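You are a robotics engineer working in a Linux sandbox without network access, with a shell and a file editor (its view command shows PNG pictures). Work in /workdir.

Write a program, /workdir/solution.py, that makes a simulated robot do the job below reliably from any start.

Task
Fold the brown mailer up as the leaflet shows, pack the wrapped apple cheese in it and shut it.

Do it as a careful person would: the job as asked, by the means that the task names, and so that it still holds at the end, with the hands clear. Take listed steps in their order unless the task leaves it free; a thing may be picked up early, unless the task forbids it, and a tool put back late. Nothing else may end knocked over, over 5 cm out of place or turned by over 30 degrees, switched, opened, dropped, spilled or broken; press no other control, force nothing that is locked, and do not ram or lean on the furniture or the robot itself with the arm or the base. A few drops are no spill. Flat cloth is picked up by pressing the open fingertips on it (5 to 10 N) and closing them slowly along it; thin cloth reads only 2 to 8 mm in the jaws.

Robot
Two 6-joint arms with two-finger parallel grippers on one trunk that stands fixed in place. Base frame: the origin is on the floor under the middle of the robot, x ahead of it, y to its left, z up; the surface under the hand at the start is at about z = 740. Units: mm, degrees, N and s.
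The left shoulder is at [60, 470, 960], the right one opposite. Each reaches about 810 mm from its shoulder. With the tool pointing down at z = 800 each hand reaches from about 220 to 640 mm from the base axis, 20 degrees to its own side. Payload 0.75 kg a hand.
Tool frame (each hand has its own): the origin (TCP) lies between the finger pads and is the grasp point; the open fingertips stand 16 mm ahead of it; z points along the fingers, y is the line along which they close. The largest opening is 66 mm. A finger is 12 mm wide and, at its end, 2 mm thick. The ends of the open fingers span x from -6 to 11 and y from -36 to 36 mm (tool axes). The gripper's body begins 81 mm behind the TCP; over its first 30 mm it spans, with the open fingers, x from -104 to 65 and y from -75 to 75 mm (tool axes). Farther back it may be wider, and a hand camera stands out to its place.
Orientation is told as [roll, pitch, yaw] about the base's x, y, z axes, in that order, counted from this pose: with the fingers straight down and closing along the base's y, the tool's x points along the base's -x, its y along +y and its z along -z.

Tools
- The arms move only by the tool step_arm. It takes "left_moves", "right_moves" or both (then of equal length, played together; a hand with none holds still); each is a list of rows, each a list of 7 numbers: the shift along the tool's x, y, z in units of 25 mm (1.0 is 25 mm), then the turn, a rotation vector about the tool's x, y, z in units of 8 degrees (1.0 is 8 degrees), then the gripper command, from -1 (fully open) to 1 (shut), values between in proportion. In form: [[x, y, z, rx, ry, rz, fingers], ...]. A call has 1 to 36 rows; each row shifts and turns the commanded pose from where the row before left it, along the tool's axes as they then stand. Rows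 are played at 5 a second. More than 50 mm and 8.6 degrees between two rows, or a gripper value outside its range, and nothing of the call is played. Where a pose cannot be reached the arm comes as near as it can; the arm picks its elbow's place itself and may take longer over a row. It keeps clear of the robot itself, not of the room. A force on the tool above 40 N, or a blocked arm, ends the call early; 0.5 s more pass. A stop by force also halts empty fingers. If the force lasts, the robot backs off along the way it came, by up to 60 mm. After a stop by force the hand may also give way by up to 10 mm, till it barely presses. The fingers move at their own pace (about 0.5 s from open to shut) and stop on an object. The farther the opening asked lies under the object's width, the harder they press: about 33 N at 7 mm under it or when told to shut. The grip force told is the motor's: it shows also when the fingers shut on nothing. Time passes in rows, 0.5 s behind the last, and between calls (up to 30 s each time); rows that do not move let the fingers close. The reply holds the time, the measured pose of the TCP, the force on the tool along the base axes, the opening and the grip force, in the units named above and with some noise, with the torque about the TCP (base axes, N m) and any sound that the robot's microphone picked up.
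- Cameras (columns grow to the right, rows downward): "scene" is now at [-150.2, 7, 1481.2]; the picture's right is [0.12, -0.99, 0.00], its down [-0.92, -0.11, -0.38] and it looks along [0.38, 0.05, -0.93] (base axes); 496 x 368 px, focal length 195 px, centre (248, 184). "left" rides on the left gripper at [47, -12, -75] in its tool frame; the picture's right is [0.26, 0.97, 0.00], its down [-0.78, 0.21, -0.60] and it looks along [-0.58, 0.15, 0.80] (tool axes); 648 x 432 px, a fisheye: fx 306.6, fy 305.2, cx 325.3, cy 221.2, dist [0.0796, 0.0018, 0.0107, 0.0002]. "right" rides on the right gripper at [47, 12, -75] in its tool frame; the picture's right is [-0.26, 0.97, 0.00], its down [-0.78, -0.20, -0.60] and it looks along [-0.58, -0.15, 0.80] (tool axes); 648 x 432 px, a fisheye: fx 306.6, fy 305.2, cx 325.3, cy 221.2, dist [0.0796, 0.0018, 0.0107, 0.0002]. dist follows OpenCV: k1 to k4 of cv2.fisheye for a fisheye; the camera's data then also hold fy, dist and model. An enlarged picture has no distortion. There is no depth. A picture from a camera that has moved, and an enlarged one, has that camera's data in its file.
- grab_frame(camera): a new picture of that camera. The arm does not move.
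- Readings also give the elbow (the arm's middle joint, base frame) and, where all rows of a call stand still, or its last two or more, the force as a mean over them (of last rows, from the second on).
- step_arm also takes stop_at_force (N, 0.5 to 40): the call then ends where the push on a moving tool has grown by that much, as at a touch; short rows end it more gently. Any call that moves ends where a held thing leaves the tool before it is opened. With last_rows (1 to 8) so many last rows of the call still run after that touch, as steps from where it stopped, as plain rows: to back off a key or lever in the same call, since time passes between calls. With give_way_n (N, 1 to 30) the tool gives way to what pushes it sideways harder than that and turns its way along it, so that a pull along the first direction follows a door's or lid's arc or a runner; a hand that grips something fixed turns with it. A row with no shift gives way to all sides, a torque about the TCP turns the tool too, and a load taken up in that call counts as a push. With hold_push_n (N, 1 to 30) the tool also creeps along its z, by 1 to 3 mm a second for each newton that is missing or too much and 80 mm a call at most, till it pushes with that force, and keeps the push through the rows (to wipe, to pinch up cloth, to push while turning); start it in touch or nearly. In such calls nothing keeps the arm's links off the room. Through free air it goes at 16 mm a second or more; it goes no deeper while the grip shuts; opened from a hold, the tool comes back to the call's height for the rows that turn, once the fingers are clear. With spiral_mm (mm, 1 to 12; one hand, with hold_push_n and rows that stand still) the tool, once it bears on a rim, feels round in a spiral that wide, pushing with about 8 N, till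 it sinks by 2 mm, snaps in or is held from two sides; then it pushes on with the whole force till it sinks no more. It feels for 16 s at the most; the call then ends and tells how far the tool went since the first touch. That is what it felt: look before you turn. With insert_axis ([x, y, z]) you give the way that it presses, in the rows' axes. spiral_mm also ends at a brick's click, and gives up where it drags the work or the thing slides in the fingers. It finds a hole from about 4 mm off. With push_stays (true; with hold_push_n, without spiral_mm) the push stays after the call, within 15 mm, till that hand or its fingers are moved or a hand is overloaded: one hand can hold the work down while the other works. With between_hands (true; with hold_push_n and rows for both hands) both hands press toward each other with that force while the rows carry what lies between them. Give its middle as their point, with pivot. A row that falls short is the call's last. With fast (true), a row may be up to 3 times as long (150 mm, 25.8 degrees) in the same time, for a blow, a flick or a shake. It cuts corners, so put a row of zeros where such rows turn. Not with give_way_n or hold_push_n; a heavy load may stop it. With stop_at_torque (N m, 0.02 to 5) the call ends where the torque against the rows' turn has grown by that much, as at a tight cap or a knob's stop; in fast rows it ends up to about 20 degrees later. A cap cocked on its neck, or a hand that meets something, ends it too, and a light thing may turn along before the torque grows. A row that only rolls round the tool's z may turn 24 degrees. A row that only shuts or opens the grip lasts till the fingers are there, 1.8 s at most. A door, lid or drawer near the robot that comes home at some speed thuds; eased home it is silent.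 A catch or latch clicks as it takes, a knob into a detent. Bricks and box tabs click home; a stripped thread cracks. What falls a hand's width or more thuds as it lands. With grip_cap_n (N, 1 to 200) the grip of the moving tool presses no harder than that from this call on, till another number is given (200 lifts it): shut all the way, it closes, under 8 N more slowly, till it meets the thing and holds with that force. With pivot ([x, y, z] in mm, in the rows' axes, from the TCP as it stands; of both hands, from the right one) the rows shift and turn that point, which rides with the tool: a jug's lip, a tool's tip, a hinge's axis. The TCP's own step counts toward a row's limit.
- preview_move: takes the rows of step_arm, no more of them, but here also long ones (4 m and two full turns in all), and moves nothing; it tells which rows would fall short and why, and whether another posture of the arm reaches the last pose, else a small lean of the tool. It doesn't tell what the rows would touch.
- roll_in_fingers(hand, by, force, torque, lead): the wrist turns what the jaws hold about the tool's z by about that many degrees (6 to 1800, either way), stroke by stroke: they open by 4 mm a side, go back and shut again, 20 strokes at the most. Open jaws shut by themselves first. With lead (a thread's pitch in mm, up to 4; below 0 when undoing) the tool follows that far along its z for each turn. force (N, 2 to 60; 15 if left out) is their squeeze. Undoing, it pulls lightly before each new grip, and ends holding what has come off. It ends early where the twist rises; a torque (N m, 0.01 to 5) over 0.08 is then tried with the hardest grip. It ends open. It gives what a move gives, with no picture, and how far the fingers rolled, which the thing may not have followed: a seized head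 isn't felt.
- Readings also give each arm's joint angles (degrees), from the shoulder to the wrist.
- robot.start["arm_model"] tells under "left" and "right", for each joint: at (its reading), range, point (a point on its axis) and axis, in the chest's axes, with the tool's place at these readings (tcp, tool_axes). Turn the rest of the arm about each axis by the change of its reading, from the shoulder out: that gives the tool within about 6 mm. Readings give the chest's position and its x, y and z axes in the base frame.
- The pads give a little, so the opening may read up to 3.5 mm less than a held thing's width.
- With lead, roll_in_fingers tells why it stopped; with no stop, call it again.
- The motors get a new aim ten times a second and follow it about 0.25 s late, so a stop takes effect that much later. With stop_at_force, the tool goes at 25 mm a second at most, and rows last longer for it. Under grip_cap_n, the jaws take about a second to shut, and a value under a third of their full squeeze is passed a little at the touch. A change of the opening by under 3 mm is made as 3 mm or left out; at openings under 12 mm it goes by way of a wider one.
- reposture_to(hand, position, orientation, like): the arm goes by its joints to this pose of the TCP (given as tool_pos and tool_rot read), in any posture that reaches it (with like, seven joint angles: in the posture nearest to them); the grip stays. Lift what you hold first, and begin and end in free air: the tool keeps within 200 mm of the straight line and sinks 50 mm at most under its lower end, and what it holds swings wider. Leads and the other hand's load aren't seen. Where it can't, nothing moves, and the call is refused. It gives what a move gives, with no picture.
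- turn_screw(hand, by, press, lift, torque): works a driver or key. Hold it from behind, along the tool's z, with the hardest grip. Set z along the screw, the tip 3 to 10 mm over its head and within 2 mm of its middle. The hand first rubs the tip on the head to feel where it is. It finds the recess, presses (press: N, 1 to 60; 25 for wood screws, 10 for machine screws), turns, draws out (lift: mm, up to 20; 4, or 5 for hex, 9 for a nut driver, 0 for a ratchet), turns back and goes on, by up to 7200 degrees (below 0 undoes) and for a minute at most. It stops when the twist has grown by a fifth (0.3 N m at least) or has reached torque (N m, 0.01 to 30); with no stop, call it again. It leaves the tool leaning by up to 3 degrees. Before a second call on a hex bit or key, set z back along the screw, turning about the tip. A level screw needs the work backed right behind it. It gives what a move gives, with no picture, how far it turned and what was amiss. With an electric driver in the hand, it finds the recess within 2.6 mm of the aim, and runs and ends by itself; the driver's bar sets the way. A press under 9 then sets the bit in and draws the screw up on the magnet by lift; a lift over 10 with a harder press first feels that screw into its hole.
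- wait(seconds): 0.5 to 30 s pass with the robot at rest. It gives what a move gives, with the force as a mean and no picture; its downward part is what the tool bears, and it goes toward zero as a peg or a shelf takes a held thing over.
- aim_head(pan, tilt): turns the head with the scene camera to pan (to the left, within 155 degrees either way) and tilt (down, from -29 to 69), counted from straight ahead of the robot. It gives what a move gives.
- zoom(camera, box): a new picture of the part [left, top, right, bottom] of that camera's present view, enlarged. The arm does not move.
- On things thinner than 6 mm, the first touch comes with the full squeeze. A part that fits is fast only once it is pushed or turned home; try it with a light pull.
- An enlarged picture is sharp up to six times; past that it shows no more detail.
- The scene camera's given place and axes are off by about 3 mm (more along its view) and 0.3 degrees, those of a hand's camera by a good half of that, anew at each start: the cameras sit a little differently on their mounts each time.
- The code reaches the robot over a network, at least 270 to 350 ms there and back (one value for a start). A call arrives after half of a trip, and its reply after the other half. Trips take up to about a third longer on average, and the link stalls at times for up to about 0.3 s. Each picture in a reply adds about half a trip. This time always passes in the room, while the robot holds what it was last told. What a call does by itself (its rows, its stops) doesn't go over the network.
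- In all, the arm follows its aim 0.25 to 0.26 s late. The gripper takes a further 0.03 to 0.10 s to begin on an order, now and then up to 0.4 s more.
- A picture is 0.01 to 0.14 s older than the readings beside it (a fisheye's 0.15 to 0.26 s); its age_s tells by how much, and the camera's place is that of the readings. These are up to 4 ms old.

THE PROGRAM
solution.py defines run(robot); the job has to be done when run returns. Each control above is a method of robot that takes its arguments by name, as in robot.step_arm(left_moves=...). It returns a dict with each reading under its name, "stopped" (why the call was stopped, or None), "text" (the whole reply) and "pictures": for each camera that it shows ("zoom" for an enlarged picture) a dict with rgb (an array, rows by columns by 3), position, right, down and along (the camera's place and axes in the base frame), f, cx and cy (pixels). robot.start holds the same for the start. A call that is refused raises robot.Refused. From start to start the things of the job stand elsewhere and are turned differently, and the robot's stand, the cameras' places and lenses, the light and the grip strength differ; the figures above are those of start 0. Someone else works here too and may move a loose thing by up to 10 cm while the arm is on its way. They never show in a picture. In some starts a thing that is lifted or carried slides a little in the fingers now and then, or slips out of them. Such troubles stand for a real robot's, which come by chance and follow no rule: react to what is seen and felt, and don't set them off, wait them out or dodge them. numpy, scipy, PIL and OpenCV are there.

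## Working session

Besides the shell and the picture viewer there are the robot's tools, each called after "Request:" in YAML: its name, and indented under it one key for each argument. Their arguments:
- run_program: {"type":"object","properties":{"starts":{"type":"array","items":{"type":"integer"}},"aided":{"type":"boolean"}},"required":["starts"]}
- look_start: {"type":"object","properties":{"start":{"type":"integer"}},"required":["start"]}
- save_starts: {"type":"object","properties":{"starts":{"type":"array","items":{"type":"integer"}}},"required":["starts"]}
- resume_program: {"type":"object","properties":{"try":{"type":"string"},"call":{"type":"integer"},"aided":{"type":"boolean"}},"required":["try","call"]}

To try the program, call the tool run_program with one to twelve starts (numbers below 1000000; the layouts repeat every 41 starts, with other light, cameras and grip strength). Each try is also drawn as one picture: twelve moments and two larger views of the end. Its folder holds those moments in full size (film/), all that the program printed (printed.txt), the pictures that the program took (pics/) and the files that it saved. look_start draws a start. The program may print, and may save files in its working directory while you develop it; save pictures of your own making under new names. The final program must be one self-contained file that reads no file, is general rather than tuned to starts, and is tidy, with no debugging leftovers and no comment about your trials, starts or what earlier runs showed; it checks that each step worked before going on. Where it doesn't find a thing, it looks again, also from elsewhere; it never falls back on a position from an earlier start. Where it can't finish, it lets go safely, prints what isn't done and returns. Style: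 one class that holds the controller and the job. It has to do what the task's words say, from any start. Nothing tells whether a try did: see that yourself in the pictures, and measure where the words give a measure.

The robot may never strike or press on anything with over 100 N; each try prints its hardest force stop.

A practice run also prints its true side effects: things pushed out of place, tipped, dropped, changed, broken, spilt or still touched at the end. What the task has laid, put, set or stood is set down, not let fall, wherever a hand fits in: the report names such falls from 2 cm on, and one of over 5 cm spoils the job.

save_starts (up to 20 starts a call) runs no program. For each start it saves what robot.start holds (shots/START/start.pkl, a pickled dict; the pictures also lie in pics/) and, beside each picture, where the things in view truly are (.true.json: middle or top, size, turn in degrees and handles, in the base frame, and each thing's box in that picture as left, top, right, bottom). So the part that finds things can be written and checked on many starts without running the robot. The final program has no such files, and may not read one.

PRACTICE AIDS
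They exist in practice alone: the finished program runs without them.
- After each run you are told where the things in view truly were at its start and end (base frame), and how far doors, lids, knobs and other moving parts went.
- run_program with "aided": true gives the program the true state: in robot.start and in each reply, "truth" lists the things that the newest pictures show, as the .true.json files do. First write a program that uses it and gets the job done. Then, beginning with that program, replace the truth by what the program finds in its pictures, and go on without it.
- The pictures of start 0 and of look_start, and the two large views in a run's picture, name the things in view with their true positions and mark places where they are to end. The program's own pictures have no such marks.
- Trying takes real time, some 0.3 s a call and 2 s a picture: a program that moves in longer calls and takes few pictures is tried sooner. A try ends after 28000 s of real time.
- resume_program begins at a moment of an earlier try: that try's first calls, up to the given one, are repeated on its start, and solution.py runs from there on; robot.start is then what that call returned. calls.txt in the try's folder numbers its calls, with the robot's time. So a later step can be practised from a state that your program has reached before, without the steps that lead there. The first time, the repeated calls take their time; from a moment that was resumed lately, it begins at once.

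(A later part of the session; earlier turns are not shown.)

Request:
run_program:
  starts: [701,8123,3301,4415,19999,250250]

```text
start 701: the program ran to its end; ended at 1160 s after 528 calls; force stops 0; side effects: none; picture: runs/110_start701/film.png
truly, at the start (base frame, mm): brown mailer middle [320.0, 169.0, 741.0], turned -82.0 degrees; wrapped apple cheese middle [331.0, -184.0, 756.0], turned -98.0 degrees; brown mailer inside top [324.0, 170.0, 743.0], turned -82.0 degrees; brown mailer right inner wall middle [348.0, -28.0, 741.0], turned to 0.0 degrees (shut 90.0, open 0.0); brown mailer right wall top middle [343.0, 6.0, 741.0], turned to 0.0 degrees (shut 90.0, open 0.0); brown mailer right outer wall middle [338.0, 41.0, 741.0], turned to 0.0 degrees (shut 90.0, open 0.0); brown mailer right front ear middle [246.0, 35.0, 741.0], turned to -0.0 degrees (shut 90.0, open 0.0); brown mailer right back ear middle [428.0, 61.0, 741.0], turned to 0.0 degrees (shut 90.0, open 0.0); brown mailer left back ear middle [394.0, 303.0, 741.0], turned to 0.0 degrees (shut 90.0, open 0.0); brown mailer left lid wing middle [488.0, 304.0, 741.0], turned to 0.0 degrees (shut 90.0, open 0.0); brown mailer left inner wall middle [292.0, 366.0, 741.0], turned to 0.0 degrees (shut 90.0, open 0.0); brown mailer left wall top middle [297.0, 333.0, 741.0], turned to 0.0 degrees (shut 90.0, open 0.0); brown mailer left outer wall middle [302.0, 298.0, 741.0], turned to 0.0 degrees (shut 90.0, open 0.0); brown mailer right lid wing middle [519.0, 86.0, 741.0], turned to 0.0 degrees (shut 90.0, open 0.0); brown mailer front wall middle [228.0, 156.0, 741.0], turned to 0.0 degrees (shut 90.0, open 0.0); brown mailer lid middle [503.0, 195.0, 741.0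], turned to 0.0 degrees (shut 90.0, open 0.0)
truly, at the end (base frame, mm): brown mailer middle [399.0, 17.0, 741.0], turned -90.0 degrees; brown mailer left wall top middle [400.0, 112.0, 805.0], turned to 80.1 degrees (shut 90.0, open 0.0); brown mailer right wall top middle [399.0, -78.0, 805.0], turned to 82.2 degrees (shut 90.0, open 0.0); brown mailer left outer wall middle [400.0, 116.0, 773.0], turned to 89.6 degrees (shut 90.0, open 0.0); brown mailer right outer wall middle [399.0, -81.0, 773.0], turned to 89.7 degrees (shut 90.0, open 0.0); brown mailer right inner wall middle [399.0, -75.0, 774.0], turned to 98.2 degrees (shut 90.0, open 0.0); brown mailer left inner wall middle [400.0, 109.0, 775.0], turned to 99.1 degrees (shut 90.0, open 0.0); brown mailer left front ear middle [365.0, 113.0, 772.0], turned to 89.5 degrees (shut 90.0, open 0.0); brown mailer right front ear middle [364.0, -78.0, 772.0], turned to 89.6 degrees (shut 90.0, open 0.0); brown mailer right lid wing middle [399.0, -71.0, 779.0], turned to 87.9 degrees (shut 90.0, open 0.0); brown mailer left back ear middle [433.0, 112.0, 771.0], turned to 89.6 degrees (shut 90.0, open 0.0); brown mailer left lid wing middle [400.0, 105.0, 779.0], turned to 89.0 degrees (shut 90.0, open 0.0); brown mailer lid middle [399.0, 17.0, 802.0], turned to 91.0 degrees (shut 90.0, open 0.0); brown mailer tuck flap middle [340.0, 18.0, 772.0], turned to 88.6 degrees (shut 90.0, open 0.0); brown mailer front wall middle [337.0, 18.0, 773.0], turned to 89.2 degrees (shut 90.0, open 0.0); brown mailer back wall middle [460.0, 17.0, 773.0], turned to 91.2 degrees (shut 90.0, open 0.0)
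truly, parts that move: brown mailer right inner wall turns from 90 (shut) to 0 (open) degrees: 0 at the start, 0 to 110.2 on the way, 98.2 at the end; brown mailer right wall top turns from 90 (shut) to 0 (open) degrees: 0 at the start, -0.3 to 100.7 on the way, 82.2 at the end; brown mailer right outer wall turns from 90 (shut) to 0 (open) degrees: 0 at the start, -0.1 to 90.4 on the way, 89.7 at the end; brown mailer right front ear turns from 90 (shut) to 0 (open) degrees: -0 at the start, -70.8 to 149.3 on the way, 89.6 at the end; brown mailer right back ear turns from 90 (shut) to 0 (open) degrees: 0 at the start, -47 to 154.3 on the way, 89.5 at the end; brown mailer left back ear turns from 90 (shut) to 0 (open) degrees: 0 at the start, -46 to 154.5 on the way, 89.6 at the end; brown mailer left lid wing turns from 90 (shut) to 0 (open) degrees: 0 at the start, -0.5 to 90 on the way, 89 at the end; brown mailer left inner wall turns from 90 (shut) to 0 (open) degrees: 0 at the start, 0 to 106 on the way, 99.1 at the end
The mailer is folded and shut, with the cheese in it.

start 8123: the program ran to its end; ended at 1154 s after 530 calls; force stops 0; side effects: none; picture: runs/110_start8123/film.png
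truly, at the start (base frame, mm): brown mailer middle [306.0, 289.0, 741.0], turned -80.0 degrees; wrapped apple cheese middle [296.0, -134.0, 756.0], turned -100.0 degrees; brown mailer inside top [310.0, 289.0, 743.0], turned -80.0 degrees; brown mailer right inner wall middle [341.0, 92.0, 741.0], turned to 0.0 degrees (shut 90.0, open 0.0); brown mailer right wall top middle [335.0, 126.0, 741.0], turned to 0.0 degrees (shut 90.0, open 0.0); brown mailer right front ear middle [237.0, 152.0, 741.0], turned to -0.0 degrees (shut 90.0, open 0.0); brown mailer right outer wall middle [329.0, 160.0, 741.0], turned to 0.0 degrees (shut 90.0, open 0.0); brown mailer left back ear middle [376.0, 425.0, 741.0], turned to 0.0 degrees (shut 90.0, open 0.0); brown mailer right back ear middle [418.0, 184.0, 741.0], turned to 0.0 degrees (shut 90.0, open 0.0); brown mailer left outer wall middle [284.0, 417.0, 741.0], turned to 0.0 degrees (shut 90.0, open 0.0); brown mailer back wall middle [398.0, 305.0, 741.0], turned to -0.0 degrees (shut 90.0, open 0.0); brown mailer left lid wing middle [470.0, 429.0, 741.0], turned to 0.0 degrees (shut 90.0, open 0.0); brown mailer left wall top middle [278.0, 451.0, 741.0], turned to 0.0 degrees (shut 90.0, open 0.0); brown mailer left inner wall middle [272.0, 485.0, 741.0], turned to 0.0 degrees (shut 90.0, open 0.0); brown mailer lid middle [488.0, 320.0, 741.0], turned to 0.0 degrees (shut 90.0, open 0.0); brown mailer left front ear middle [195.0, 393.0, 741.0], turned to -0.0 degrees (shut 90.0, open 0.0)
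truly, at the end (base frame, mm): brown mailer middle [395.0, 12.0, 741.0], turned -91.0 degrees; wrapped apple cheese middle [398.0, 8.0, 759.0], turned 0.0 degrees; brown mailer left wall top middle [396.0, 107.0, 805.0], turned to 81.5 degrees (shut 90.0, open 0.0); brown mailer right wall top middle [394.0, -83.0, 805.0], turned to 82.4 degrees (shut 90.0, open 0.0); brown mailer left outer wall middle [396.0, 111.0, 773.0], turned to 89.6 degrees (shut 90.0, open 0.0); brown mailer right outer wall middle [394.0, -86.0, 773.0], turned to 89.6 degrees (shut 90.0, open 0.0); brown mailer left inner wall middle [396.0, 104.0, 774.0], turned to 98.2 degrees (shut 90.0, open 0.0); brown mailer left front ear middle [362.0, 108.0, 772.0], turned to 89.5 degrees (shut 90.0, open 0.0); brown mailer left back ear middle [430.0, 107.0, 771.0], turned to 89.6 degrees (shut 90.0, open 0.0); brown mailer left lid wing middle [397.0, 100.0, 779.0], turned to 88.6 degrees (shut 90.0, open 0.0); brown mailer right inner wall middle [395.0, -79.0, 774.0], turned to 96.9 degrees (shut 90.0, open 0.0); brown mailer right front ear middle [360.0, -83.0, 772.0], turned to 89.5 degrees (shut 90.0, open 0.0); brown mailer right lid wing middle [395.0, -75.0, 779.0], turned to 89.0 degrees (shut 90.0, open 0.0); brown mailer lid middle [396.0, 12.0, 802.0], turned to 91.0 degrees (shut 90.0, open 0.0); brown mailer tuck flap middle [337.0, 13.0, 772.0], turned to 88.6 degrees (shut 90.0, open 0.0); brown mailer front wall middle [334.0, 13.0, 773.0], turned to 89.2 degrees (shut 90.0, open 0.0)
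truly, parts that move: brown mailer right inner wall turns from 90 (shut) to 0 (open) degrees: 0 at the start, 0 to 109.8 on the way, 96.9 at the end; brown mailer right wall top turns from 90 (shut) to 0 (open) degrees: 0 at the start, -1.6 to 109.5 on the way, 82.4 at the end; brown mailer right front ear turns from 90 (shut) to 0 (open) degrees: -0 at the start, -60 to 148.4 on the way, 89.5 at the end; brown mailer right outer wall turns from 90 (shut) to 0 (open) degrees: 0 at the start, -0.1 to 90.4 on the way, 89.6 at the end; brown mailer left back ear turns from 90 (shut) to 0 (open) degrees: 0 at the start, -52.2 to 153.7 on the way, 89.6 at the end; brown mailer right back ear turns from 90 (shut) to 0 (open) degrees: 0 at the start, -51.7 to 154.8 on the way, 89.5 at the end; brown mailer left outer wall turns from 90 (shut) to 0 (open) degrees: 0 at the start, -0.5 to 90.1 on the way, 89.6 at the end; brown mailer back wall turns from 90 (shut) to 0 (open) degrees: -0 at the start, -0 to 154 on the way, 91.1 at the end
The mailer is folded and shut, with the cheese in it.

start 3301: the program ran to its end; ended at 1176 s after 526 calls; force stops 0; side effects: none; picture: runs/110_start3301/film.png
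truly, at the start (base frame, mm): brown mailer middle [332.0, 249.0, 741.0], turned -123.0 degrees; wrapped apple cheese middle [369.0, -123.0, 756.0], turned -90.0 degrees; brown mailer inside top [335.0, 247.0, 743.0], turned -123.0 degrees; brown mailer left front ear middle [321.0, 402.0, 741.0], turned to -0.0 degrees (shut 90.0, open 0.0); brown mailer left inner wall middle [440.0, 416.0, 741.0], turned to 0.0 degrees (shut 90.0, open 0.0); brown mailer left wall top middle [421.0, 388.0, 741.0], turned to 0.0 degrees (shut 90.0, open 0.0); brown mailer left outer wall middle [402.0, 358.0, 741.0], turned to 0.0 degrees (shut 90.0, open 0.0); brown mailer right inner wall middle [224.0, 81.0, 741.0], turned to 0.0 degrees (shut 90.0, open 0.0); brown mailer right back ear middle [343.0, 96.0, 741.0], turned to 0.0 degrees (shut 90.0, open 0.0); brown mailer right wall top middle [243.0, 110.0, 741.0], turned to 0.0 degrees (shut 90.0, open 0.0); brown mailer right outer wall middle [262.0, 140.0, 741.0], turned to 0.0 degrees (shut 90.0, open 0.0); brown mailer right lid wing middle [428.0, 56.0, 741.0], turned to 0.0 degrees (shut 90.0, open 0.0); brown mailer left back ear middle [475.0, 302.0, 741.0], turned to 0.0 degrees (shut 90.0, open 0.0); brown mailer front wall middle [254.0, 299.0, 741.0], turned to 0.0 degrees (shut 90.0, open 0.0); brown mailer right front ear middle [189.0, 196.0, 741.0], turned to -0.0 degrees (shut 90.0, open 0.0); brown mailer back wall middle [410.0, 199.0, 741.0], turned to -0.0 degrees (shut 90.0, open 0.0)
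truly, at the end (base frame, mm): brown mailer middle [391.0, 12.0, 741.0], turned -89.0 degrees; wrapped apple cheese middle [393.0, 13.0, 759.0], turned 3.0 degrees; brown mailer right wall top middle [393.0, -83.0, 804.0], turned to 91.2 degrees (shut 90.0, open 0.0); brown mailer left wall top middle [389.0, 107.0, 805.0], turned to 87.7 degrees (shut 90.0, open 0.0); brown mailer right outer wall middle [393.0, -87.0, 773.0], turned to 89.6 degrees (shut 90.0, open 0.0); brown mailer left outer wall middle [389.0, 110.0, 773.0], turned to 89.6 degrees (shut 90.0, open 0.0); brown mailer right inner wall middle [393.0, -80.0, 773.0], turned to 89.2 degrees (shut 90.0, open 0.0); brown mailer right front ear middle [358.0, -84.0, 772.0], turned to 89.5 degrees (shut 90.0, open 0.0); brown mailer left front ear middle [355.0, 106.0, 772.0], turned to 89.5 degrees (shut 90.0, open 0.0); brown mailer right lid wing middle [393.0, -76.0, 779.0], turned to 87.9 degrees (shut 90.0, open 0.0); brown mailer left inner wall middle [389.0, 103.0, 774.0], turned to 91.6 degrees (shut 90.0, open 0.0); brown mailer left back ear middle [423.0, 108.0, 771.0], turned to 89.6 degrees (shut 90.0, open 0.0); brown mailer left lid wing middle [390.0, 99.0, 779.0], turned to 89.0 degrees (shut 90.0, open 0.0); brown mailer lid middle [391.0, 12.0, 802.0], turned to 91.0 degrees (shut 90.0, open 0.0); brown mailer tuck flap middle [332.0, 11.0, 772.0], turned to 88.6 degrees (shut 90.0, open 0.0); brown mailer back wall middle [452.0, 13.0, 773.0], turned to 91.2 degrees (shut 90.0, open 0.0)
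truly, parts that move: brown mailer left front ear turns from 90 (shut) to 0 (open) degrees: -0 at the start, -63 to 149.1 on the way, 89.5 at the end; brown mailer left inner wall turns from 90 (shut) to 0 (open) degrees: 0 at the start, 0 to 110 on the way, 91.6 at the end; brown mailer left wall top turns from 90 (shut) to 0 (open) degrees: 0 at the start, -0.5 to 98.3 on the way, 87.7 at the end; brown mailer left outer wall turns from 90 (shut) to 0 (open) degrees: 0 at the start, -0.4 to 90 on the way, 89.6 at the end; brown mailer right inner wall turns from 90 (shut) to 0 (open) degrees: 0 at the start, 0 to 110 on the way, 89.2 at the end; brown mailer right back ear turns from 90 (shut) to 0 (open) degrees: 0 at the start, -51.1 to 153.6 on the way, 89.5 at the end; brown mailer right wall top turns from 90 (shut) to 0 (open) degrees: 0 at the start, -4.5 to 93.2 on the way, 91.2 at the end; brown mailer right outer wall turns from 90 (shut) to 0 (open) degrees: 0 at the start, -0.8 to 90.4 on the way, 89.6 at the end
The mailer is folded and shut, with the cheese in it.

start 4415: the program ran to its end; ended at 1166 s after 513 calls; force stops 0; side effects: none; picture: runs/110_start4415/film.png
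truly, at the start (base frame, mm): brown mailer middle [403.0, 206.0, 741.0], turned -63.0 degrees; wrapped apple cheese middle [379.0, -231.0, 756.0], turned -100.0 degrees; brown mailer inside top [407.0, 207.0, 743.0], turned -63.0 degrees; brown mailer right front ear middle [376.0, 55.0, 741.0], turned to -0.0 degrees (shut 90.0, open 0.0); brown mailer right inner wall middle [493.0, 28.0, 741.0], turned to 0.0 degrees (shut 90.0, open 0.0); brown mailer right wall top middle [477.0, 58.0, 741.0], turned to 0.0 degrees (shut 90.0, open 0.0); brown mailer left outer wall middle [345.0, 322.0, 741.0], turned to 0.0 degrees (shut 90.0, open 0.0); brown mailer right outer wall middle [462.0, 89.0, 741.0], turned to 0.0 degrees (shut 90.0, open 0.0); brown mailer left wall top middle [330.0, 353.0, 741.0], turned to 0.0 degrees (shut 90.0, open 0.0); brown mailer left back ear middle [431.0, 356.0, 741.0], turned to 0.0 degrees (shut 90.0, open 0.0); brown mailer left front ear middle [267.0, 274.0, 741.0], turned to -0.0 degrees (shut 90.0, open 0.0); brown mailer back wall middle [487.0, 247.0, 741.0], turned to -0.0 degrees (shut 90.0, open 0.0); brown mailer left inner wall middle [314.0, 384.0, 741.0], turned to 0.0 degrees (shut 90.0, open 0.0); brown mailer front wall middle [320.0, 164.0, 741.0], turned to 0.0 degrees (shut 90.0, open 0.0); brown mailer left lid wing middle [520.0, 387.0, 741.0], turned to 0.0 degrees (shut 90.0, open 0.0); brown mailer lid middle [568.0, 288.0, 741.0], turned to 0.0 degrees (shut 90.0, open 0.0)
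truly, at the end (base frame, mm): brown mailer middle [402.0, 15.0, 741.0], turned -90.0 degrees; brown mailer left wall top middle [402.0, 110.0, 805.0], turned to 80.5 degrees (shut 90.0, open 0.0); brown mailer right wall top middle [401.0, -80.0, 805.0], turned to 82.0 degrees (shut 90.0, open 0.0); brown mailer left outer wall middle [403.0, 114.0, 773.0], turned to 89.6 degrees (shut 90.0, open 0.0); brown mailer right outer wall middle [401.0, -83.0, 773.0], turned to 89.7 degrees (shut 90.0, open 0.0); brown mailer left front ear middle [368.0, 111.0, 772.0], turned to 89.5 degrees (shut 90.0, open 0.0); brown mailer left inner wall middle [402.0, 107.0, 775.0], turned to 98.8 degrees (shut 90.0, open 0.0); brown mailer right inner wall middle [401.0, -77.0, 774.0], turned to 98.2 degrees (shut 90.0, open 0.0); brown mailer left back ear middle [436.0, 110.0, 771.0], turned to 89.6 degrees (shut 90.0, open 0.0); brown mailer left lid wing middle [403.0, 103.0, 779.0], turned to 89.0 degrees (shut 90.0, open 0.0); brown mailer right front ear middle [367.0, -80.0, 772.0], turned to 89.6 degrees (shut 90.0, open 0.0); brown mailer right lid wing middle [401.0, -73.0, 779.0], turned to 88.1 degrees (shut 90.0, open 0.0); brown mailer lid middle [402.0, 15.0, 802.0], turned to 91.0 degrees (shut 90.0, open 0.0); brown mailer tuck flap middle [343.0, 16.0, 772.0], turned to 88.6 degrees (shut 90.0, open 0.0); brown mailer front wall middle [340.0, 16.0, 773.0], turned to 89.2 degrees (shut 90.0, open 0.0); brown mailer back wall middle [463.0, 15.0, 773.0], turned to 91.2 degrees (shut 90.0, open 0.0)
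truly, parts that move: brown mailer right front ear turns from 90 (shut) to 0 (open) degrees: -0 at the start, -65.9 to 150.3 on the way, 89.6 at the end; brown mailer right inner wall turns from 90 (shut) to 0 (open) degrees: 0 at the start, 0 to 110.4 on the way, 98.2 at the end; brown mailer right wall top turns from 90 (shut) to 0 (open) degrees: 0 at the start, -0.4 to 104.7 on the way, 82 at the end; brown mailer left outer wall turns from 90 (shut) to 0 (open) degrees: 0 at the start, -0.4 to 89.8 on the way, 89.6 at the end; brown mailer right outer wall turns from 90 (shut) to 0 (open) degrees: 0 at the start, -0.1 to 90.4 on the way, 89.7 at the end; brown mailer left wall top turns from 90 (shut) to 0 (open) degrees: 0 at the start, -0.4 to 104 on the way, 80.5 at the end; brown mailer left back ear turns from 90 (shut) to 0 (open) degrees: 0 at the start, -46.8 to 154.1 on the way, 89.6 at the end; brown mailer left front ear turns from 90 (shut) to 0 (open) degrees: -0 at the start, -64.1 to 145.3 on the way, 89.5 at the end
The mailer is folded and shut, with the cheese in it.

start 19999: the program ran to its end; ended at 674 s after 327 calls; force stops 0; side effects: none; picture: runs/110_start19999/film.png
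truly, at the start (base frame, mm): brown mailer middle [378.0, 292.0, 741.0], turned -120.0 degrees; wrapped apple cheese middle [413.0, -126.0, 756.0], turned -91.0 degrees; brown mailer inside top [381.0, 290.0, 743.0], turned -120.0 degrees; brown mailer right inner wall middle [278.0, 120.0, 741.0], turned to 0.0 degrees (shut 90.0, open 0.0); brown mailer right wall top middle [295.0, 150.0, 741.0], turned to 0.0 degrees (shut 90.0, open 0.0); brown mailer right outer wall middle [313.0, 180.0, 741.0], turned to 0.0 degrees (shut 90.0, open 0.0); brown mailer right back ear middle [396.0, 141.0, 741.0], turned to 0.0 degrees (shut 90.0, open 0.0); brown mailer right lid wing middle [483.0, 104.0, 741.0], turned to 0.0 degrees (shut 90.0, open 0.0); brown mailer right front ear middle [237.0, 233.0, 741.0], turned to -0.0 degrees (shut 90.0, open 0.0); brown mailer front wall middle [298.0, 339.0, 741.0], turned to 0.0 degrees (shut 90.0, open 0.0); brown mailer left front ear middle [360.0, 444.0, 741.0], turned to -0.0 degrees (shut 90.0, open 0.0); brown mailer back wall middle [459.0, 246.0, 741.0], turned to -0.0 degrees (shut 90.0, open 0.0); brown mailer left outer wall middle [443.0, 405.0, 741.0], turned to 0.0 degrees (shut 90.0, open 0.0); brown mailer lid middle [537.0, 200.0, 741.0], turned to 0.0 degrees (shut 90.0, open 0.0); brown mailer left wall top middle [461.0, 435.0, 741.0], turned to 0.0 degrees (shut 90.0, open 0.0); brown mailer left inner wall middle [478.0, 465.0, 741.0], turned to 0.0 degrees (shut 90.0, open 0.0)
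truly, at the end (base frame, mm): brown mailer middle [394.0, -3.0, 741.0], turned -92.0 degrees; wrapped apple cheese middle [596.0, -290.0, 756.0], turned -90.0 degrees; brown mailer inside top [398.0, -3.0, 743.0], turned -92.0 degrees; brown mailer right inner wall middle [387.0, -201.0, 750.0], turned to 16.5 degrees (shut 90.0, open 0.0); brown mailer left inner wall middle [400.0, 195.0, 751.0], turned to 18.2 degrees (shut 90.0, open 0.0); brown mailer right wall top middle [388.0, -168.0, 742.0], turned to 0.1 degrees (shut 90.0, open 0.0); brown mailer left wall top middle [399.0, 162.0, 742.0], turned to 0.2 degrees (shut 90.0, open 0.0); brown mailer right outer wall middle [389.0, -133.0, 742.0], turned to 0.0 degrees (shut 90.0, open 0.0); brown mailer right back ear middle [475.0, -128.0, 760.0], turned to 0.0 degrees (shut 90.0, open 0.0); brown mailer left outer wall middle [398.0, 127.0, 742.0], turned to 0.0 degrees (shut 90.0, open 0.0); brown mailer left back ear middle [483.0, 117.0, 761.0], turned to 1.6 degrees (shut 90.0, open 0.0); brown mailer right front ear middle [298.0, -122.0, 742.0], turned to 0.1 degrees (shut 90.0, open 0.0); brown mailer right lid wing middle [550.0, -119.0, 817.0], turned to 0.0 degrees (shut 90.0, open 0.0); brown mailer left front ear middle [306.0, 123.0, 742.0], turned to 0.4 degrees (shut 90.0, open 0.0); brown mailer left lid wing middle [557.0, 102.0, 817.0], turned to 0.1 degrees (shut 90.0, open 0.0); brown mailer back wall middle [480.0, -6.0, 761.0], turned to 37.9 degrees (shut 90.0, open 0.0)
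truly, parts that move: brown mailer right inner wall turns from 90 (shut) to 0 (open) degrees: 0 at the start, 0 to 47.1 on the way, 16.5 at the end; brown mailer right wall top turns from 90 (shut) to 0 (open) degrees: 0 at the start, -2.4 to 0.1 on the way, 0.1 at the end; brown mailer right outer wall turns from 90 (shut) to 0 (open) degrees: 0 at the start, 0 to 0.3 on the way, 0 at the end; brown mailer right back ear turns from 90 (shut) to 0 (open) degrees: 0 at the start, 0 to 0 on the way, 0 at the end; brown mailer right lid wing turns from 90 (shut) to 0 (open) degrees: 0 at the start, 0 to 0 on the way, 0 at the end; brown mailer right front ear turns from 90 (shut) to 0 (open) degrees: -0 at the start, -0 to 0.2 on the way, 0.1 at the end; brown mailer front wall turns from 90 (shut) to 0 (open) degrees: 0 at the start, 0 to 9.2 on the way, 0 at the end; brown mailer left front ear turns from 90 (shut) to 0 (open) degrees: -0 at the start, -0 to 0.4 on the way, 0.4 at the end
Not done: crease front wall and all that follows it (it failed again and again).

start 250250: the program ran to its end; ended at 1199 s after 563 calls; force stops 0; side effects: none; picture: runs/110_start250250/film.png
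truly, at the start (base frame, mm): brown mailer middle [313.0, 128.0, 741.0], turned -105.0 degrees; wrapped apple cheese middle [320.0, -270.0, 756.0], turned -90.0 degrees; brown mailer inside top [317.0, 127.0, 743.0], turned -105.0 degrees; brown mailer left outer wall middle [346.0, 253.0, 741.0], turned to 0.0 degrees (shut 90.0, open 0.0); brown mailer left back ear middle [433.0, 223.0, 741.0], turned to 0.0 degrees (shut 90.0, open 0.0); brown mailer left wall top middle [355.0, 287.0, 741.0], turned to 0.0 degrees (shut 90.0, open 0.0); brown mailer left inner wall middle [364.0, 320.0, 741.0], turned to 0.0 degrees (shut 90.0, open 0.0); brown mailer back wall middle [403.0, 104.0, 741.0], turned to -0.0 degrees (shut 90.0, open 0.0); brown mailer left front ear middle [255.0, 269.0, 741.0], turned to -0.0 degrees (shut 90.0, open 0.0); brown mailer front wall middle [223.0, 151.0, 741.0], turned to 0.0 degrees (shut 90.0, open 0.0); brown mailer left lid wing middle [520.0, 187.0, 741.0], turned to 0.0 degrees (shut 90.0, open 0.0); brown mailer lid middle [491.0, 81.0, 741.0], turned to 0.0 degrees (shut 90.0, open 0.0); brown mailer right inner wall middle [262.0, -65.0, 741.0], turned to 0.0 degrees (shut 90.0, open 0.0); brown mailer right wall top middle [271.0, -32.0, 741.0], turned to 0.0 degrees (shut 90.0, open 0.0); brown mailer right back ear middle [370.0, -14.0, 741.0], turned to 0.0 degrees (shut 90.0, open 0.0); brown mailer right outer wall middle [280.0, 2.0, 741.0], turned to 0.0 degrees (shut 90.0, open 0.0)
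truly, at the end (base frame, mm): brown mailer middle [408.0, -1.0, 741.0], turned -90.0 degrees; brown mailer left wall top middle [408.0, 94.0, 805.0], turned to 86.3 degrees (shut 90.0, open 0.0); brown mailer right wall top middle [408.0, -96.0, 805.0], turned to 82.8 degrees (shut 90.0, open 0.0); brown mailer left outer wall middle [408.0, 97.0, 773.0], turned to 89.6 degrees (shut 90.0, open 0.0); brown mailer right outer wall middle [408.0, -100.0, 773.0], turned to 89.7 degrees (shut 90.0, open 0.0); brown mailer left inner wall middle [408.0, 90.0, 774.0], turned to 93.2 degrees (shut 90.0, open 0.0); brown mailer left front ear middle [373.0, 94.0, 772.0], turned to 89.5 degrees (shut 90.0, open 0.0); brown mailer left back ear middle [441.0, 94.0, 771.0], turned to 89.6 degrees (shut 90.0, open 0.0); brown mailer left lid wing middle [408.0, 86.0, 779.0], turned to 88.9 degrees (shut 90.0, open 0.0); brown mailer right inner wall middle [408.0, -93.0, 774.0], turned to 97.5 degrees (shut 90.0, open 0.0); brown mailer right front ear middle [373.0, -96.0, 772.0], turned to 89.5 degrees (shut 90.0, open 0.0); brown mailer right lid wing middle [408.0, -89.0, 779.0], turned to 87.9 degrees (shut 90.0, open 0.0); brown mailer lid middle [408.0, -1.0, 802.0], turned to 91.0 degrees (shut 90.0, open 0.0); brown mailer tuck flap middle [349.0, -1.0, 772.0], turned to 88.6 degrees (shut 90.0, open 0.0); brown mailer front wall middle [346.0, -1.0, 773.0], turned to 89.2 degrees (shut 90.0, open 0.0); brown mailer back wall middle [468.0, -1.0, 773.0], turned to 91.2 degrees (shut 90.0, open 0.0)
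truly, parts that move: brown mailer left outer wall turns from 90 (shut) to 0 (open) degrees: 0 at the start, -0.6 to 90.4 on the way, 89.6 at the end; brown mailer left back ear turns from 90 (shut) to 0 (open) degrees: 0 at the start, -43.7 to 159.1 on the way, 89.6 at the end; brown mailer left wall top turns from 90 (shut) to 0 (open) degrees: 0 at the start, -2.2 to 98.1 on the way, 86.3 at the end; brown mailer left inner wall turns from 90 (shut) to 0 (open) degrees: 0 at the start, 0 to 106.5 on the way, 93.2 at the end; brown mailer back wall turns from 90 (shut) to 0 (open) degrees: -0 at the start, -0 to 152.2 on the way, 91.2 at the end; brown mailer left front ear turns from 90 (shut) to 0 (open) degrees: -0 at the start, -62.8 to 145.2 on the way, 89.5 at the end; brown mailer front wall turns from 90 (shut) to 0 (open) degrees: 0 at the start, 0 to 158.6 on the way, 89.2 at the end; brown mailer left lid wing turns from 90 (shut) to 0 (open) degrees: 0 at the start, 0 to 90.2 on the way, 88.9 at the end
The mailer is folded and shut, with the cheese in it.
```

```bash
cd /workdir && md5sum solution.py core.py && cat runs/110_start19999/printed.txt && awk '{printf "%s:%s:%s ", $1,$2,substr($4,1,4)} END{print ""}' runs/110_start19999/calls.txt | cut -c2200- ; ls runs/110_start19999/pics | grep png | tail -24 | tr '\n' ' '; cat fc.py
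```

```text
5c771db4ed4e88a79b9345c82fef5a13  solution.py
5c771db4ed4e88a79b9345c82fef5a13  core.py
Not done: crease front wall and all that follows it (it failed again and again).
7:step 160:280.4:step 161:283.3:step 162:284.6:step 163:285.8:step 164:289.5:step 165:291.1:step 166:299.2:step 167:301.4:step 168:304.5:step 169:306.4:step 170:307.8:step 171:311.0:step 172:313.1:step 173:317.1:step 174:317.4:zoom 175:324.1:grab 176:325.0:zoom 177:329.1:step 178:330.4:step 179:331.5:step 180:332.7:step 181:333.8:step 182:335.1:step 183:336.1:step 184:340.0:step 185:341.2:step 186:342.3:step 187:343.3:step 188:344.4:step 189:345.7:step 190:346.7:step 191:348.8:step 192:350.7:step 193:353.2:step 194:355.5:step 195:355.8:zoom 196:362.7:grab 197:363.7:zoom 198:367.8:step 199:369.7:step 200:371.1:step 201:372.7:step 202:379.1:step 203:380.9:step 204:382.8:step 205:383.9:step 206:384.9:step 207:386.2:step 208:387.7:step 209:394.1:step 210:396.8:step 211:398.9:step 212:400.8:step 213:403.0:step 214:406.7:step 215:407.1:zoom 216:416.1:grab 217:417.2:zoom 218:421.2:step 219:423.1:step 220:424.1:step 221:425.4:step 222:426.9:step 223:433.4:step 224:435.9:step 225:437.9:step 226:439.8:step 227:442.3:step 228:446.0:step 229:446.3:zoom 230:453.1:grab 231:454.2:zoom 232:458.3:step 233:460.2:step 234:461.2:step 235:462.4:step 236:463.6:step 237:465.1:step 238:471.6:step 239:473.5:step 240:475.6:step 241:476.6:step 242:477.6:step 243:478.7:step 244:479.7:step 245:481.0:step 246:482.4:step 247:488.9:step 248:491.3:step 249:493.4:step 250:495.2:step 251:497.7:step 252:501.4:step 253:501.8:zoom 254:509.8:grab 255:510.9:zoom 256:515.0:step 257:517.0:step 258:518.0:step 259:519.2:step 260:520.2:step 261:521.4:step 262:522.9:step 263:529.3:step 264:531.7:step 265:533.8:step 266:535.6:step 267:537.9:step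 268:541.6:step 269:541.9:zoom 270:549.5:grab 271:550.5:zoom 272:554.6:step 273:556.5:step 274:557.8:step 275:559.2:step 276:565.7:step 277:567.5:step 278:569.6:step 279:570.7:step 280:571.7:step 281:572.8:step 282:573.9:step 283:575.1:step 284:576.6:step 285:583.1:step 286:585.6:step 287:587.7:step 288:589.6:step 289:592.1:step 290:595.7:step 291:596.1:zoom 292:604.7:grab 293:605.6:zoom 294:609.6:step 295:611.5:step 296:612.6:step 297:613.6:step 298:614.8:step 299:616.3:step 300:622.7:step 301:624.5:step 302:626.6:step 303:627.6:step 304:628.7:step 305:629.7:step 306:630.8:step 307:632.0:step 308:633.4:step 309:639.9:step 310:643.0:step 311:644.9:step 312:647.4:step 313:651.3:step 314:651.6:zoom 315:657.7:grab 316:658.6:zoom 317:660.0:repo 318:661.0:repo 319:662.7:step 320:664.0:step 321:665.5:step 322:667.0:step 323:668.2:repo 324:669.6:step 325:671.0:step 326:672.5:step 327:673.8:repo 
198_zoom.png 199_scene.png 200_zoom.png 220_zoom.png 221_scene.png 222_zoom.png 242_zoom.png 243_scene.png 244_zoom.png 257_zoom.png 258_scene.png 259_zoom.png 282_zoom.png 283_scene.png 284_zoom.png 299_zoom.png 300_scene.png 301_zoom.png 322_zoom.png 323_scene.png 324_zoom.png 346_zoom.png 347_scene.png 348_zoom.png import re,glob,sys
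rows={}
for r in sorted(glob.glob('runs/07[0-9]*')+glob.glob('runs/08*')+glob.glob('runs/09*')+glob.glob('runs/1*')):
    try: txt=open(r+'/log.txt').read()
    except: continue
    for b in txt.split('>> ')[1:]:
        name=b.split()[0]
        if name not in('crease_front_wall','crease_inner_wall','crease_back_ear'): continue
        L=[l for l in b.split('\n') if ' tip ' in l]
        sq=[i for i,l in enumerate(L) if re.search(r'squeeze (0|4\d)',l)]
        if not sq: continue
        i=sq[-1]; g=float(L[i].split()[-1]); w=[float(re.search(r' w ([\d.]+)',l)[1]) for l in L[i:] if 'squeeze 66' not in l]
        a=re.findall(r'ang \d+ (\{.*\})',b)
        ok=min(w)>51
        rows.setdefault(name,[]).append((w[0],g,ok,r[5:8]))
for name,v in rows.items():
    print(name,len(v),'failed',sum(not x[2] for x in v))
    for lo,hi in((0,11),(11,20)):
        u=sorted(x for x in v if lo<=x[1]<hi)
        print('  grip',lo,hi,' '.join(f"{x[0]:.1f}{'' if x[2] else 'X'}" for x in u) if name=='crease_front_wall' else f"n={len(u)} fails at "+' '.join(f'{x[0]:.1f}' for x in u if not x[2]))
```

View /workdir/runs/110_start19999/film.png

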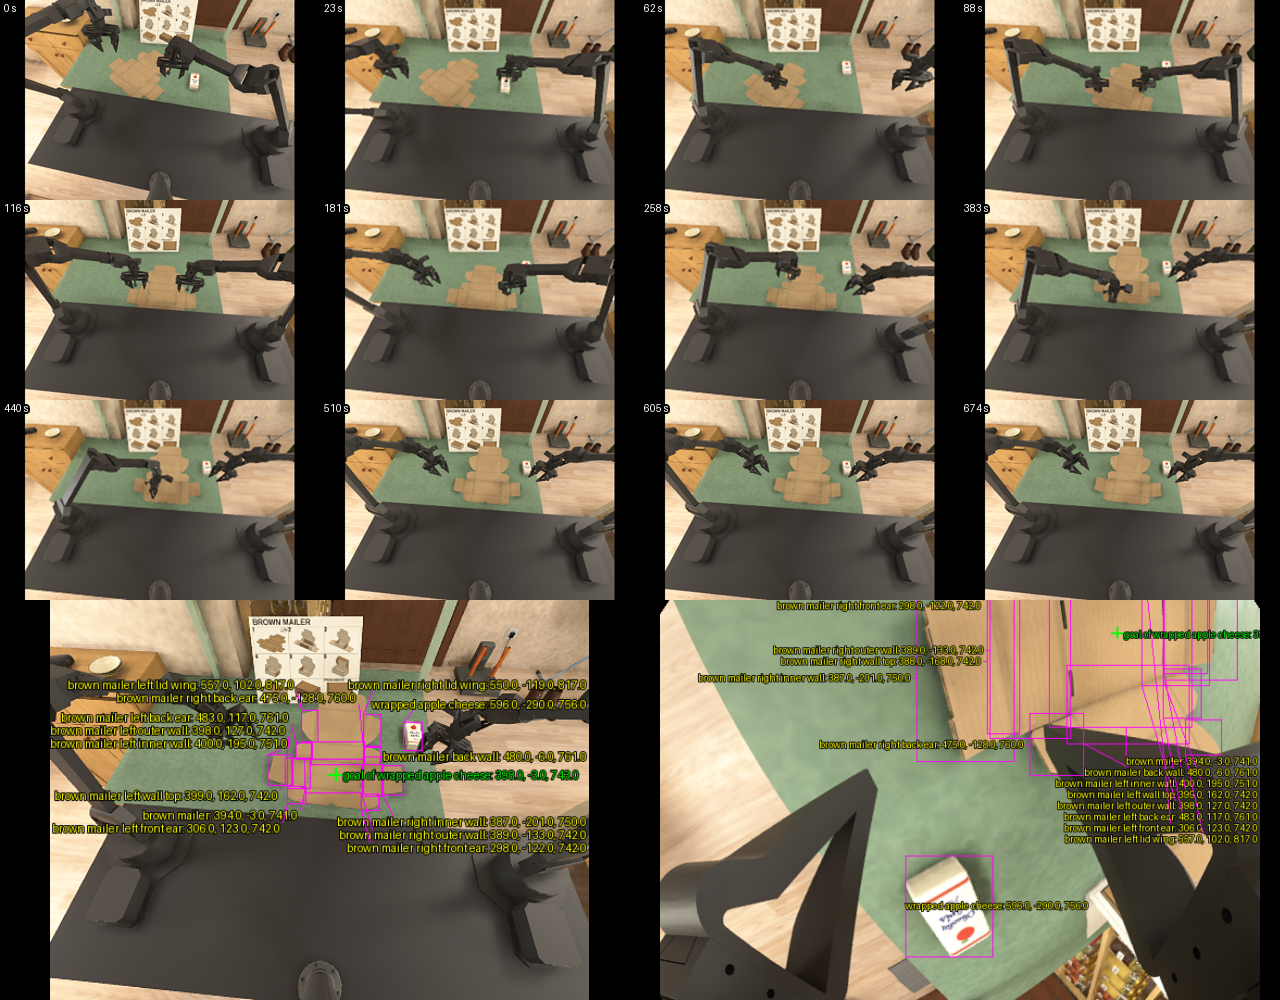

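```bash
cd /workdir && md5sum solution.py core.py final_v3.py && wc -l core.py && cat dev_solution.py && ls runs | tail -12
```

```text
5c771db4ed4e88a79b9345c82fef5a13  solution.py
5c771db4ed4e88a79b9345c82fef5a13  core.py
5c771db4ed4e88a79b9345c82fef5a13  final_v3.py
1733 core.py
import sys; sys.path.insert(0,'/workdir')
from harness import *
@guard
def run(robot): Dev(robot).run()
104_start215
105_start215
106_start215
107_start215
108_start215
109_start215
110_start19999
110_start250250
110_start3301
110_start4415
110_start701
110_start8123
```

```bash
cd /workdir && grep -n "def \|^class " core.py
```

```text
21:def vec(*values):
25:def turn(x, y, z):
30:def turn_of(matrix):
48:def mirror(side):
53:def to_world(place, point, side=LEFT):
58:def from_world(place, point, side=LEFT):
63:def distance(place, other):
67:def displaced(place, change):
72:def aim(azimuth, dip, roll=0, lean=0):
77:def arm_chain(side, joints):
91:def arm_joints(side, point, axes):
109:def servo_lead(side, joints, sense, force):
113:    def torque(at, load):
123:def lowest_corner(point, axes, opening):
130:def approach(goal, offset=0):
135:def row_between(start, end):
144:def cut_blank():
146:    def whole(half):
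174:def trace_blank():
194:def stencil_cells(points):
211:def panel_frames(mailer):
220:def panel_frame(panel, angles):
226:def spot(panel, point, angles):
232:def first_hits(frames, eye, targets):
245:def panel_edges(frames, eye, depth=HALF):
259:def colour_gains(picture):
270:def make_view(picture, gains=1):
272:    def excess(image, channel):
293:def shifted(view, about, change):
299:def project(view, points):
311:def sample(image, pixels):
320:def across(view, points, normals, tangents):
328:def find_rims(view, inside, pixels, outward, span):
338:def fit_edges(pixels_of, measure, spread, spans, start=None):
359:def fit_camera(view, mailer, about, spread, span):
366:    def pixels_of(change):
369:    def measure(change, reach):
393:def make_judge(view):
403:    def judge(mailer, with_edges=True):
430:def recognise(views, before, free):
435:    def merit(option, with_edges):
442:    def improve(changes, with_edges=True):
449:    def improve_place(steps, with_edges):
474:def refine(view, mailer):
480:    def changed(change):
483:    def edges(change):
486:    def measure(change, reach):
502:def table_map(view, mask, height=0):
507:def match_shape(evidence, outlines, headings, allowed):
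524:def match_blank(view):
535:def match_cheese(view, mailer, near=None):
547:def shows_cheese_inside(view, mailer):
554:def fit_cheese(view, cheese, span):
568:    def pixels_of(change):
571:    def measure(change, reach):
602:class Stopped(Exception):
605:    def __init__(self, reason, side=None):
610:class MailerJob:
613:    def __init__(self, robot):
639:    def call(self, tool, **arguments):
650:    def read(self, side, name):
653:    def read_pose(self, side):
658:    def read_joints(self, side):
661:    def true_pose(self, side, joints=None, calibration=None):
668:    def joints_for(self, side, point, axes):
677:    def at(self, side, point, axes, opening=0, finger=0, force=(0, 0, 0), free=False, place=None):
689:    def fingertip(self, side, finger=0, place=None):
695:    def plan(self, side, way, pace):
717:    def poses_for(self, side, joints, opening, force):
730:    def move(self, ways, pace=25, rest=0, **options):
737:    def play(self, plans, rest=0, carrying=False, **options):
766:    def resume_from_readings(self):
772:    def settle(self, *sides, within=1.5):
788:    def command_pose(self, side, point, axes):
795:    def reposture(self, side, point, axes):
803:    def grab(self, camera):
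806:    def zoom(self, point, size):
814:    def survey(self):
819:    def find_blank(self, level=False):
831:    def see_cheese(self):
843:    def guesses(self, reach):
852:    def see_mailer(self, free, other_views=(), reach=1):
868:    def search(self, name, see):
883:    def find_cheese(self):
886:    def loose_folds(self):
894:    def look(self):
909:    def hand_view(self, side):
917:    def camera_pose(self, side, joints, mount, calibration):
922:    def sight(self, side):
937:    def sighting_errors(self, side, calibration):
948:    def reaches(self, side, goal):
951:    def idle(self, side):
957:    def press(self, points, axes, force, opening=0, finger=0):
959:        def go(rise, push, pace=25):
977:    def squeeze(self, sides, opening, cap=200):
981:    def lift(self, *sides, height=40, back=0):
990:    def get_ready(self):
1005:    def choose_places(self):
1020:    def sight_from_afar(self, side):
1033:    def grasp_cheese(self):
1061:    def holds_cheese(self):
1064:    def clear_cheese(self):
1080:    def sliding_axes(self, points):
1085:    def slide(self, points, axes, stations):
1102:    def place_blank(self):
1129:    def calibrate(self):
1146:    def angle(self, name, side=None):
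1150:    def expect(self, side=None, **angles):
1154:    def stand_by(self, *sides):
1157:    def recover(self):
1174:    def hold(self, side, point, dip, opening, force=18):
1181:    def let_go(self, side):
1188:    def grip_flap(self, side, heel, outward, axes, finger, span):
1208:    def crease(self, side, fold, heel, outward, upright, span=FLAP_SPAN):
1210:        def tipped(by):
1213:        def tip_over(*angles):
1233:    def crease_inner_wall(self, side):
1236:    def crease_back_ear(self):
1239:    def crease_front_wall(self):
1242:    def raise_back_wall(self):
1244:        def grip(wall, ear, opening=0, back=0):
1248:        def under(*point):
1265:    def press_base_down(self):
1270:    def behind_lid(self, angle, inset=72):
1276:    def overbend_back_wall(self):
1287:    def behind_front_wall(self, angle, gap=0):
1295:    def overbend_front_wall(self):
1309:    def shift_mailer(self):
1330:    def swing(self, side, pose, first, peak, last, push, dwell=1.5, bias=0):
1332:        def stroke(start, end):
1351:    def against(self, side, panel, point, angles, axes, opening=0, finger=0, gap=0):
1357:    def behind_ear(self, side, wall, angle, gap=0):
1366:    def fold_ear(self, side, wall):
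1375:    def fold_ears(self, side):
1384:    def raise_side_wall(self, side):
1386:        def folds(outer):
1389:        def axes(outer):
1402:    def crease_wall_top(self, side, outer, dip, depth):
1404:        def grip(outer, dip, opening=0, back=0, press=0):
1425:    def over_side_wall(self, side, outer, rolled, gap=0):
1438:    def astride(self, side, height, opening, press=0):
1442:    def roll_side_wall(self, side):
1444:        def roll(first, last):
1457:    def latch_side_wall(self, side, clicks):
1483:    def leave_inside(self, side):
1488:    def fold_side_wall(self, side):
1508:    def hold_inside(self, side, force=18, inset=32):
1516:    def pack_cheese(self):
1522:        def holding(x, y, height, axes):
1545:    def by_faces(self, side, panel, point, angles, axes, opening=0, back=0):
1550:    def fold_wings(self):
1552:        def grip(side, lid, share, opening, back):
1557:        def both(lid, share, opening=0, back=0):
1574:    def crease_tuck(self):
1576:        def grip(lid, tuck, opening=0, back=0):
1591:    def over_lid(self, lid, tuck, gap=0, press=0):
1601:    def hold_on_wall(self, side, force, axes):
1603:        def on_wall(inset, height, press=0):
1615:    def shut_lid(self):
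1617:        def follow(start, end, press, rest=0):
1637:    def rolled(self, side):
1641:    def wall_stands(self, side):
1644:    def wings_are_in(self):
1648:    def due_place(self):
1651:    def out_of_place(self):
1657:    def folding_step(self):
1676:    def shutting_step(self):
1684:    def next_step(self):
1698:    def do(self, name, *arguments):
1711:    def run(self):
1732:def run(robot):
```

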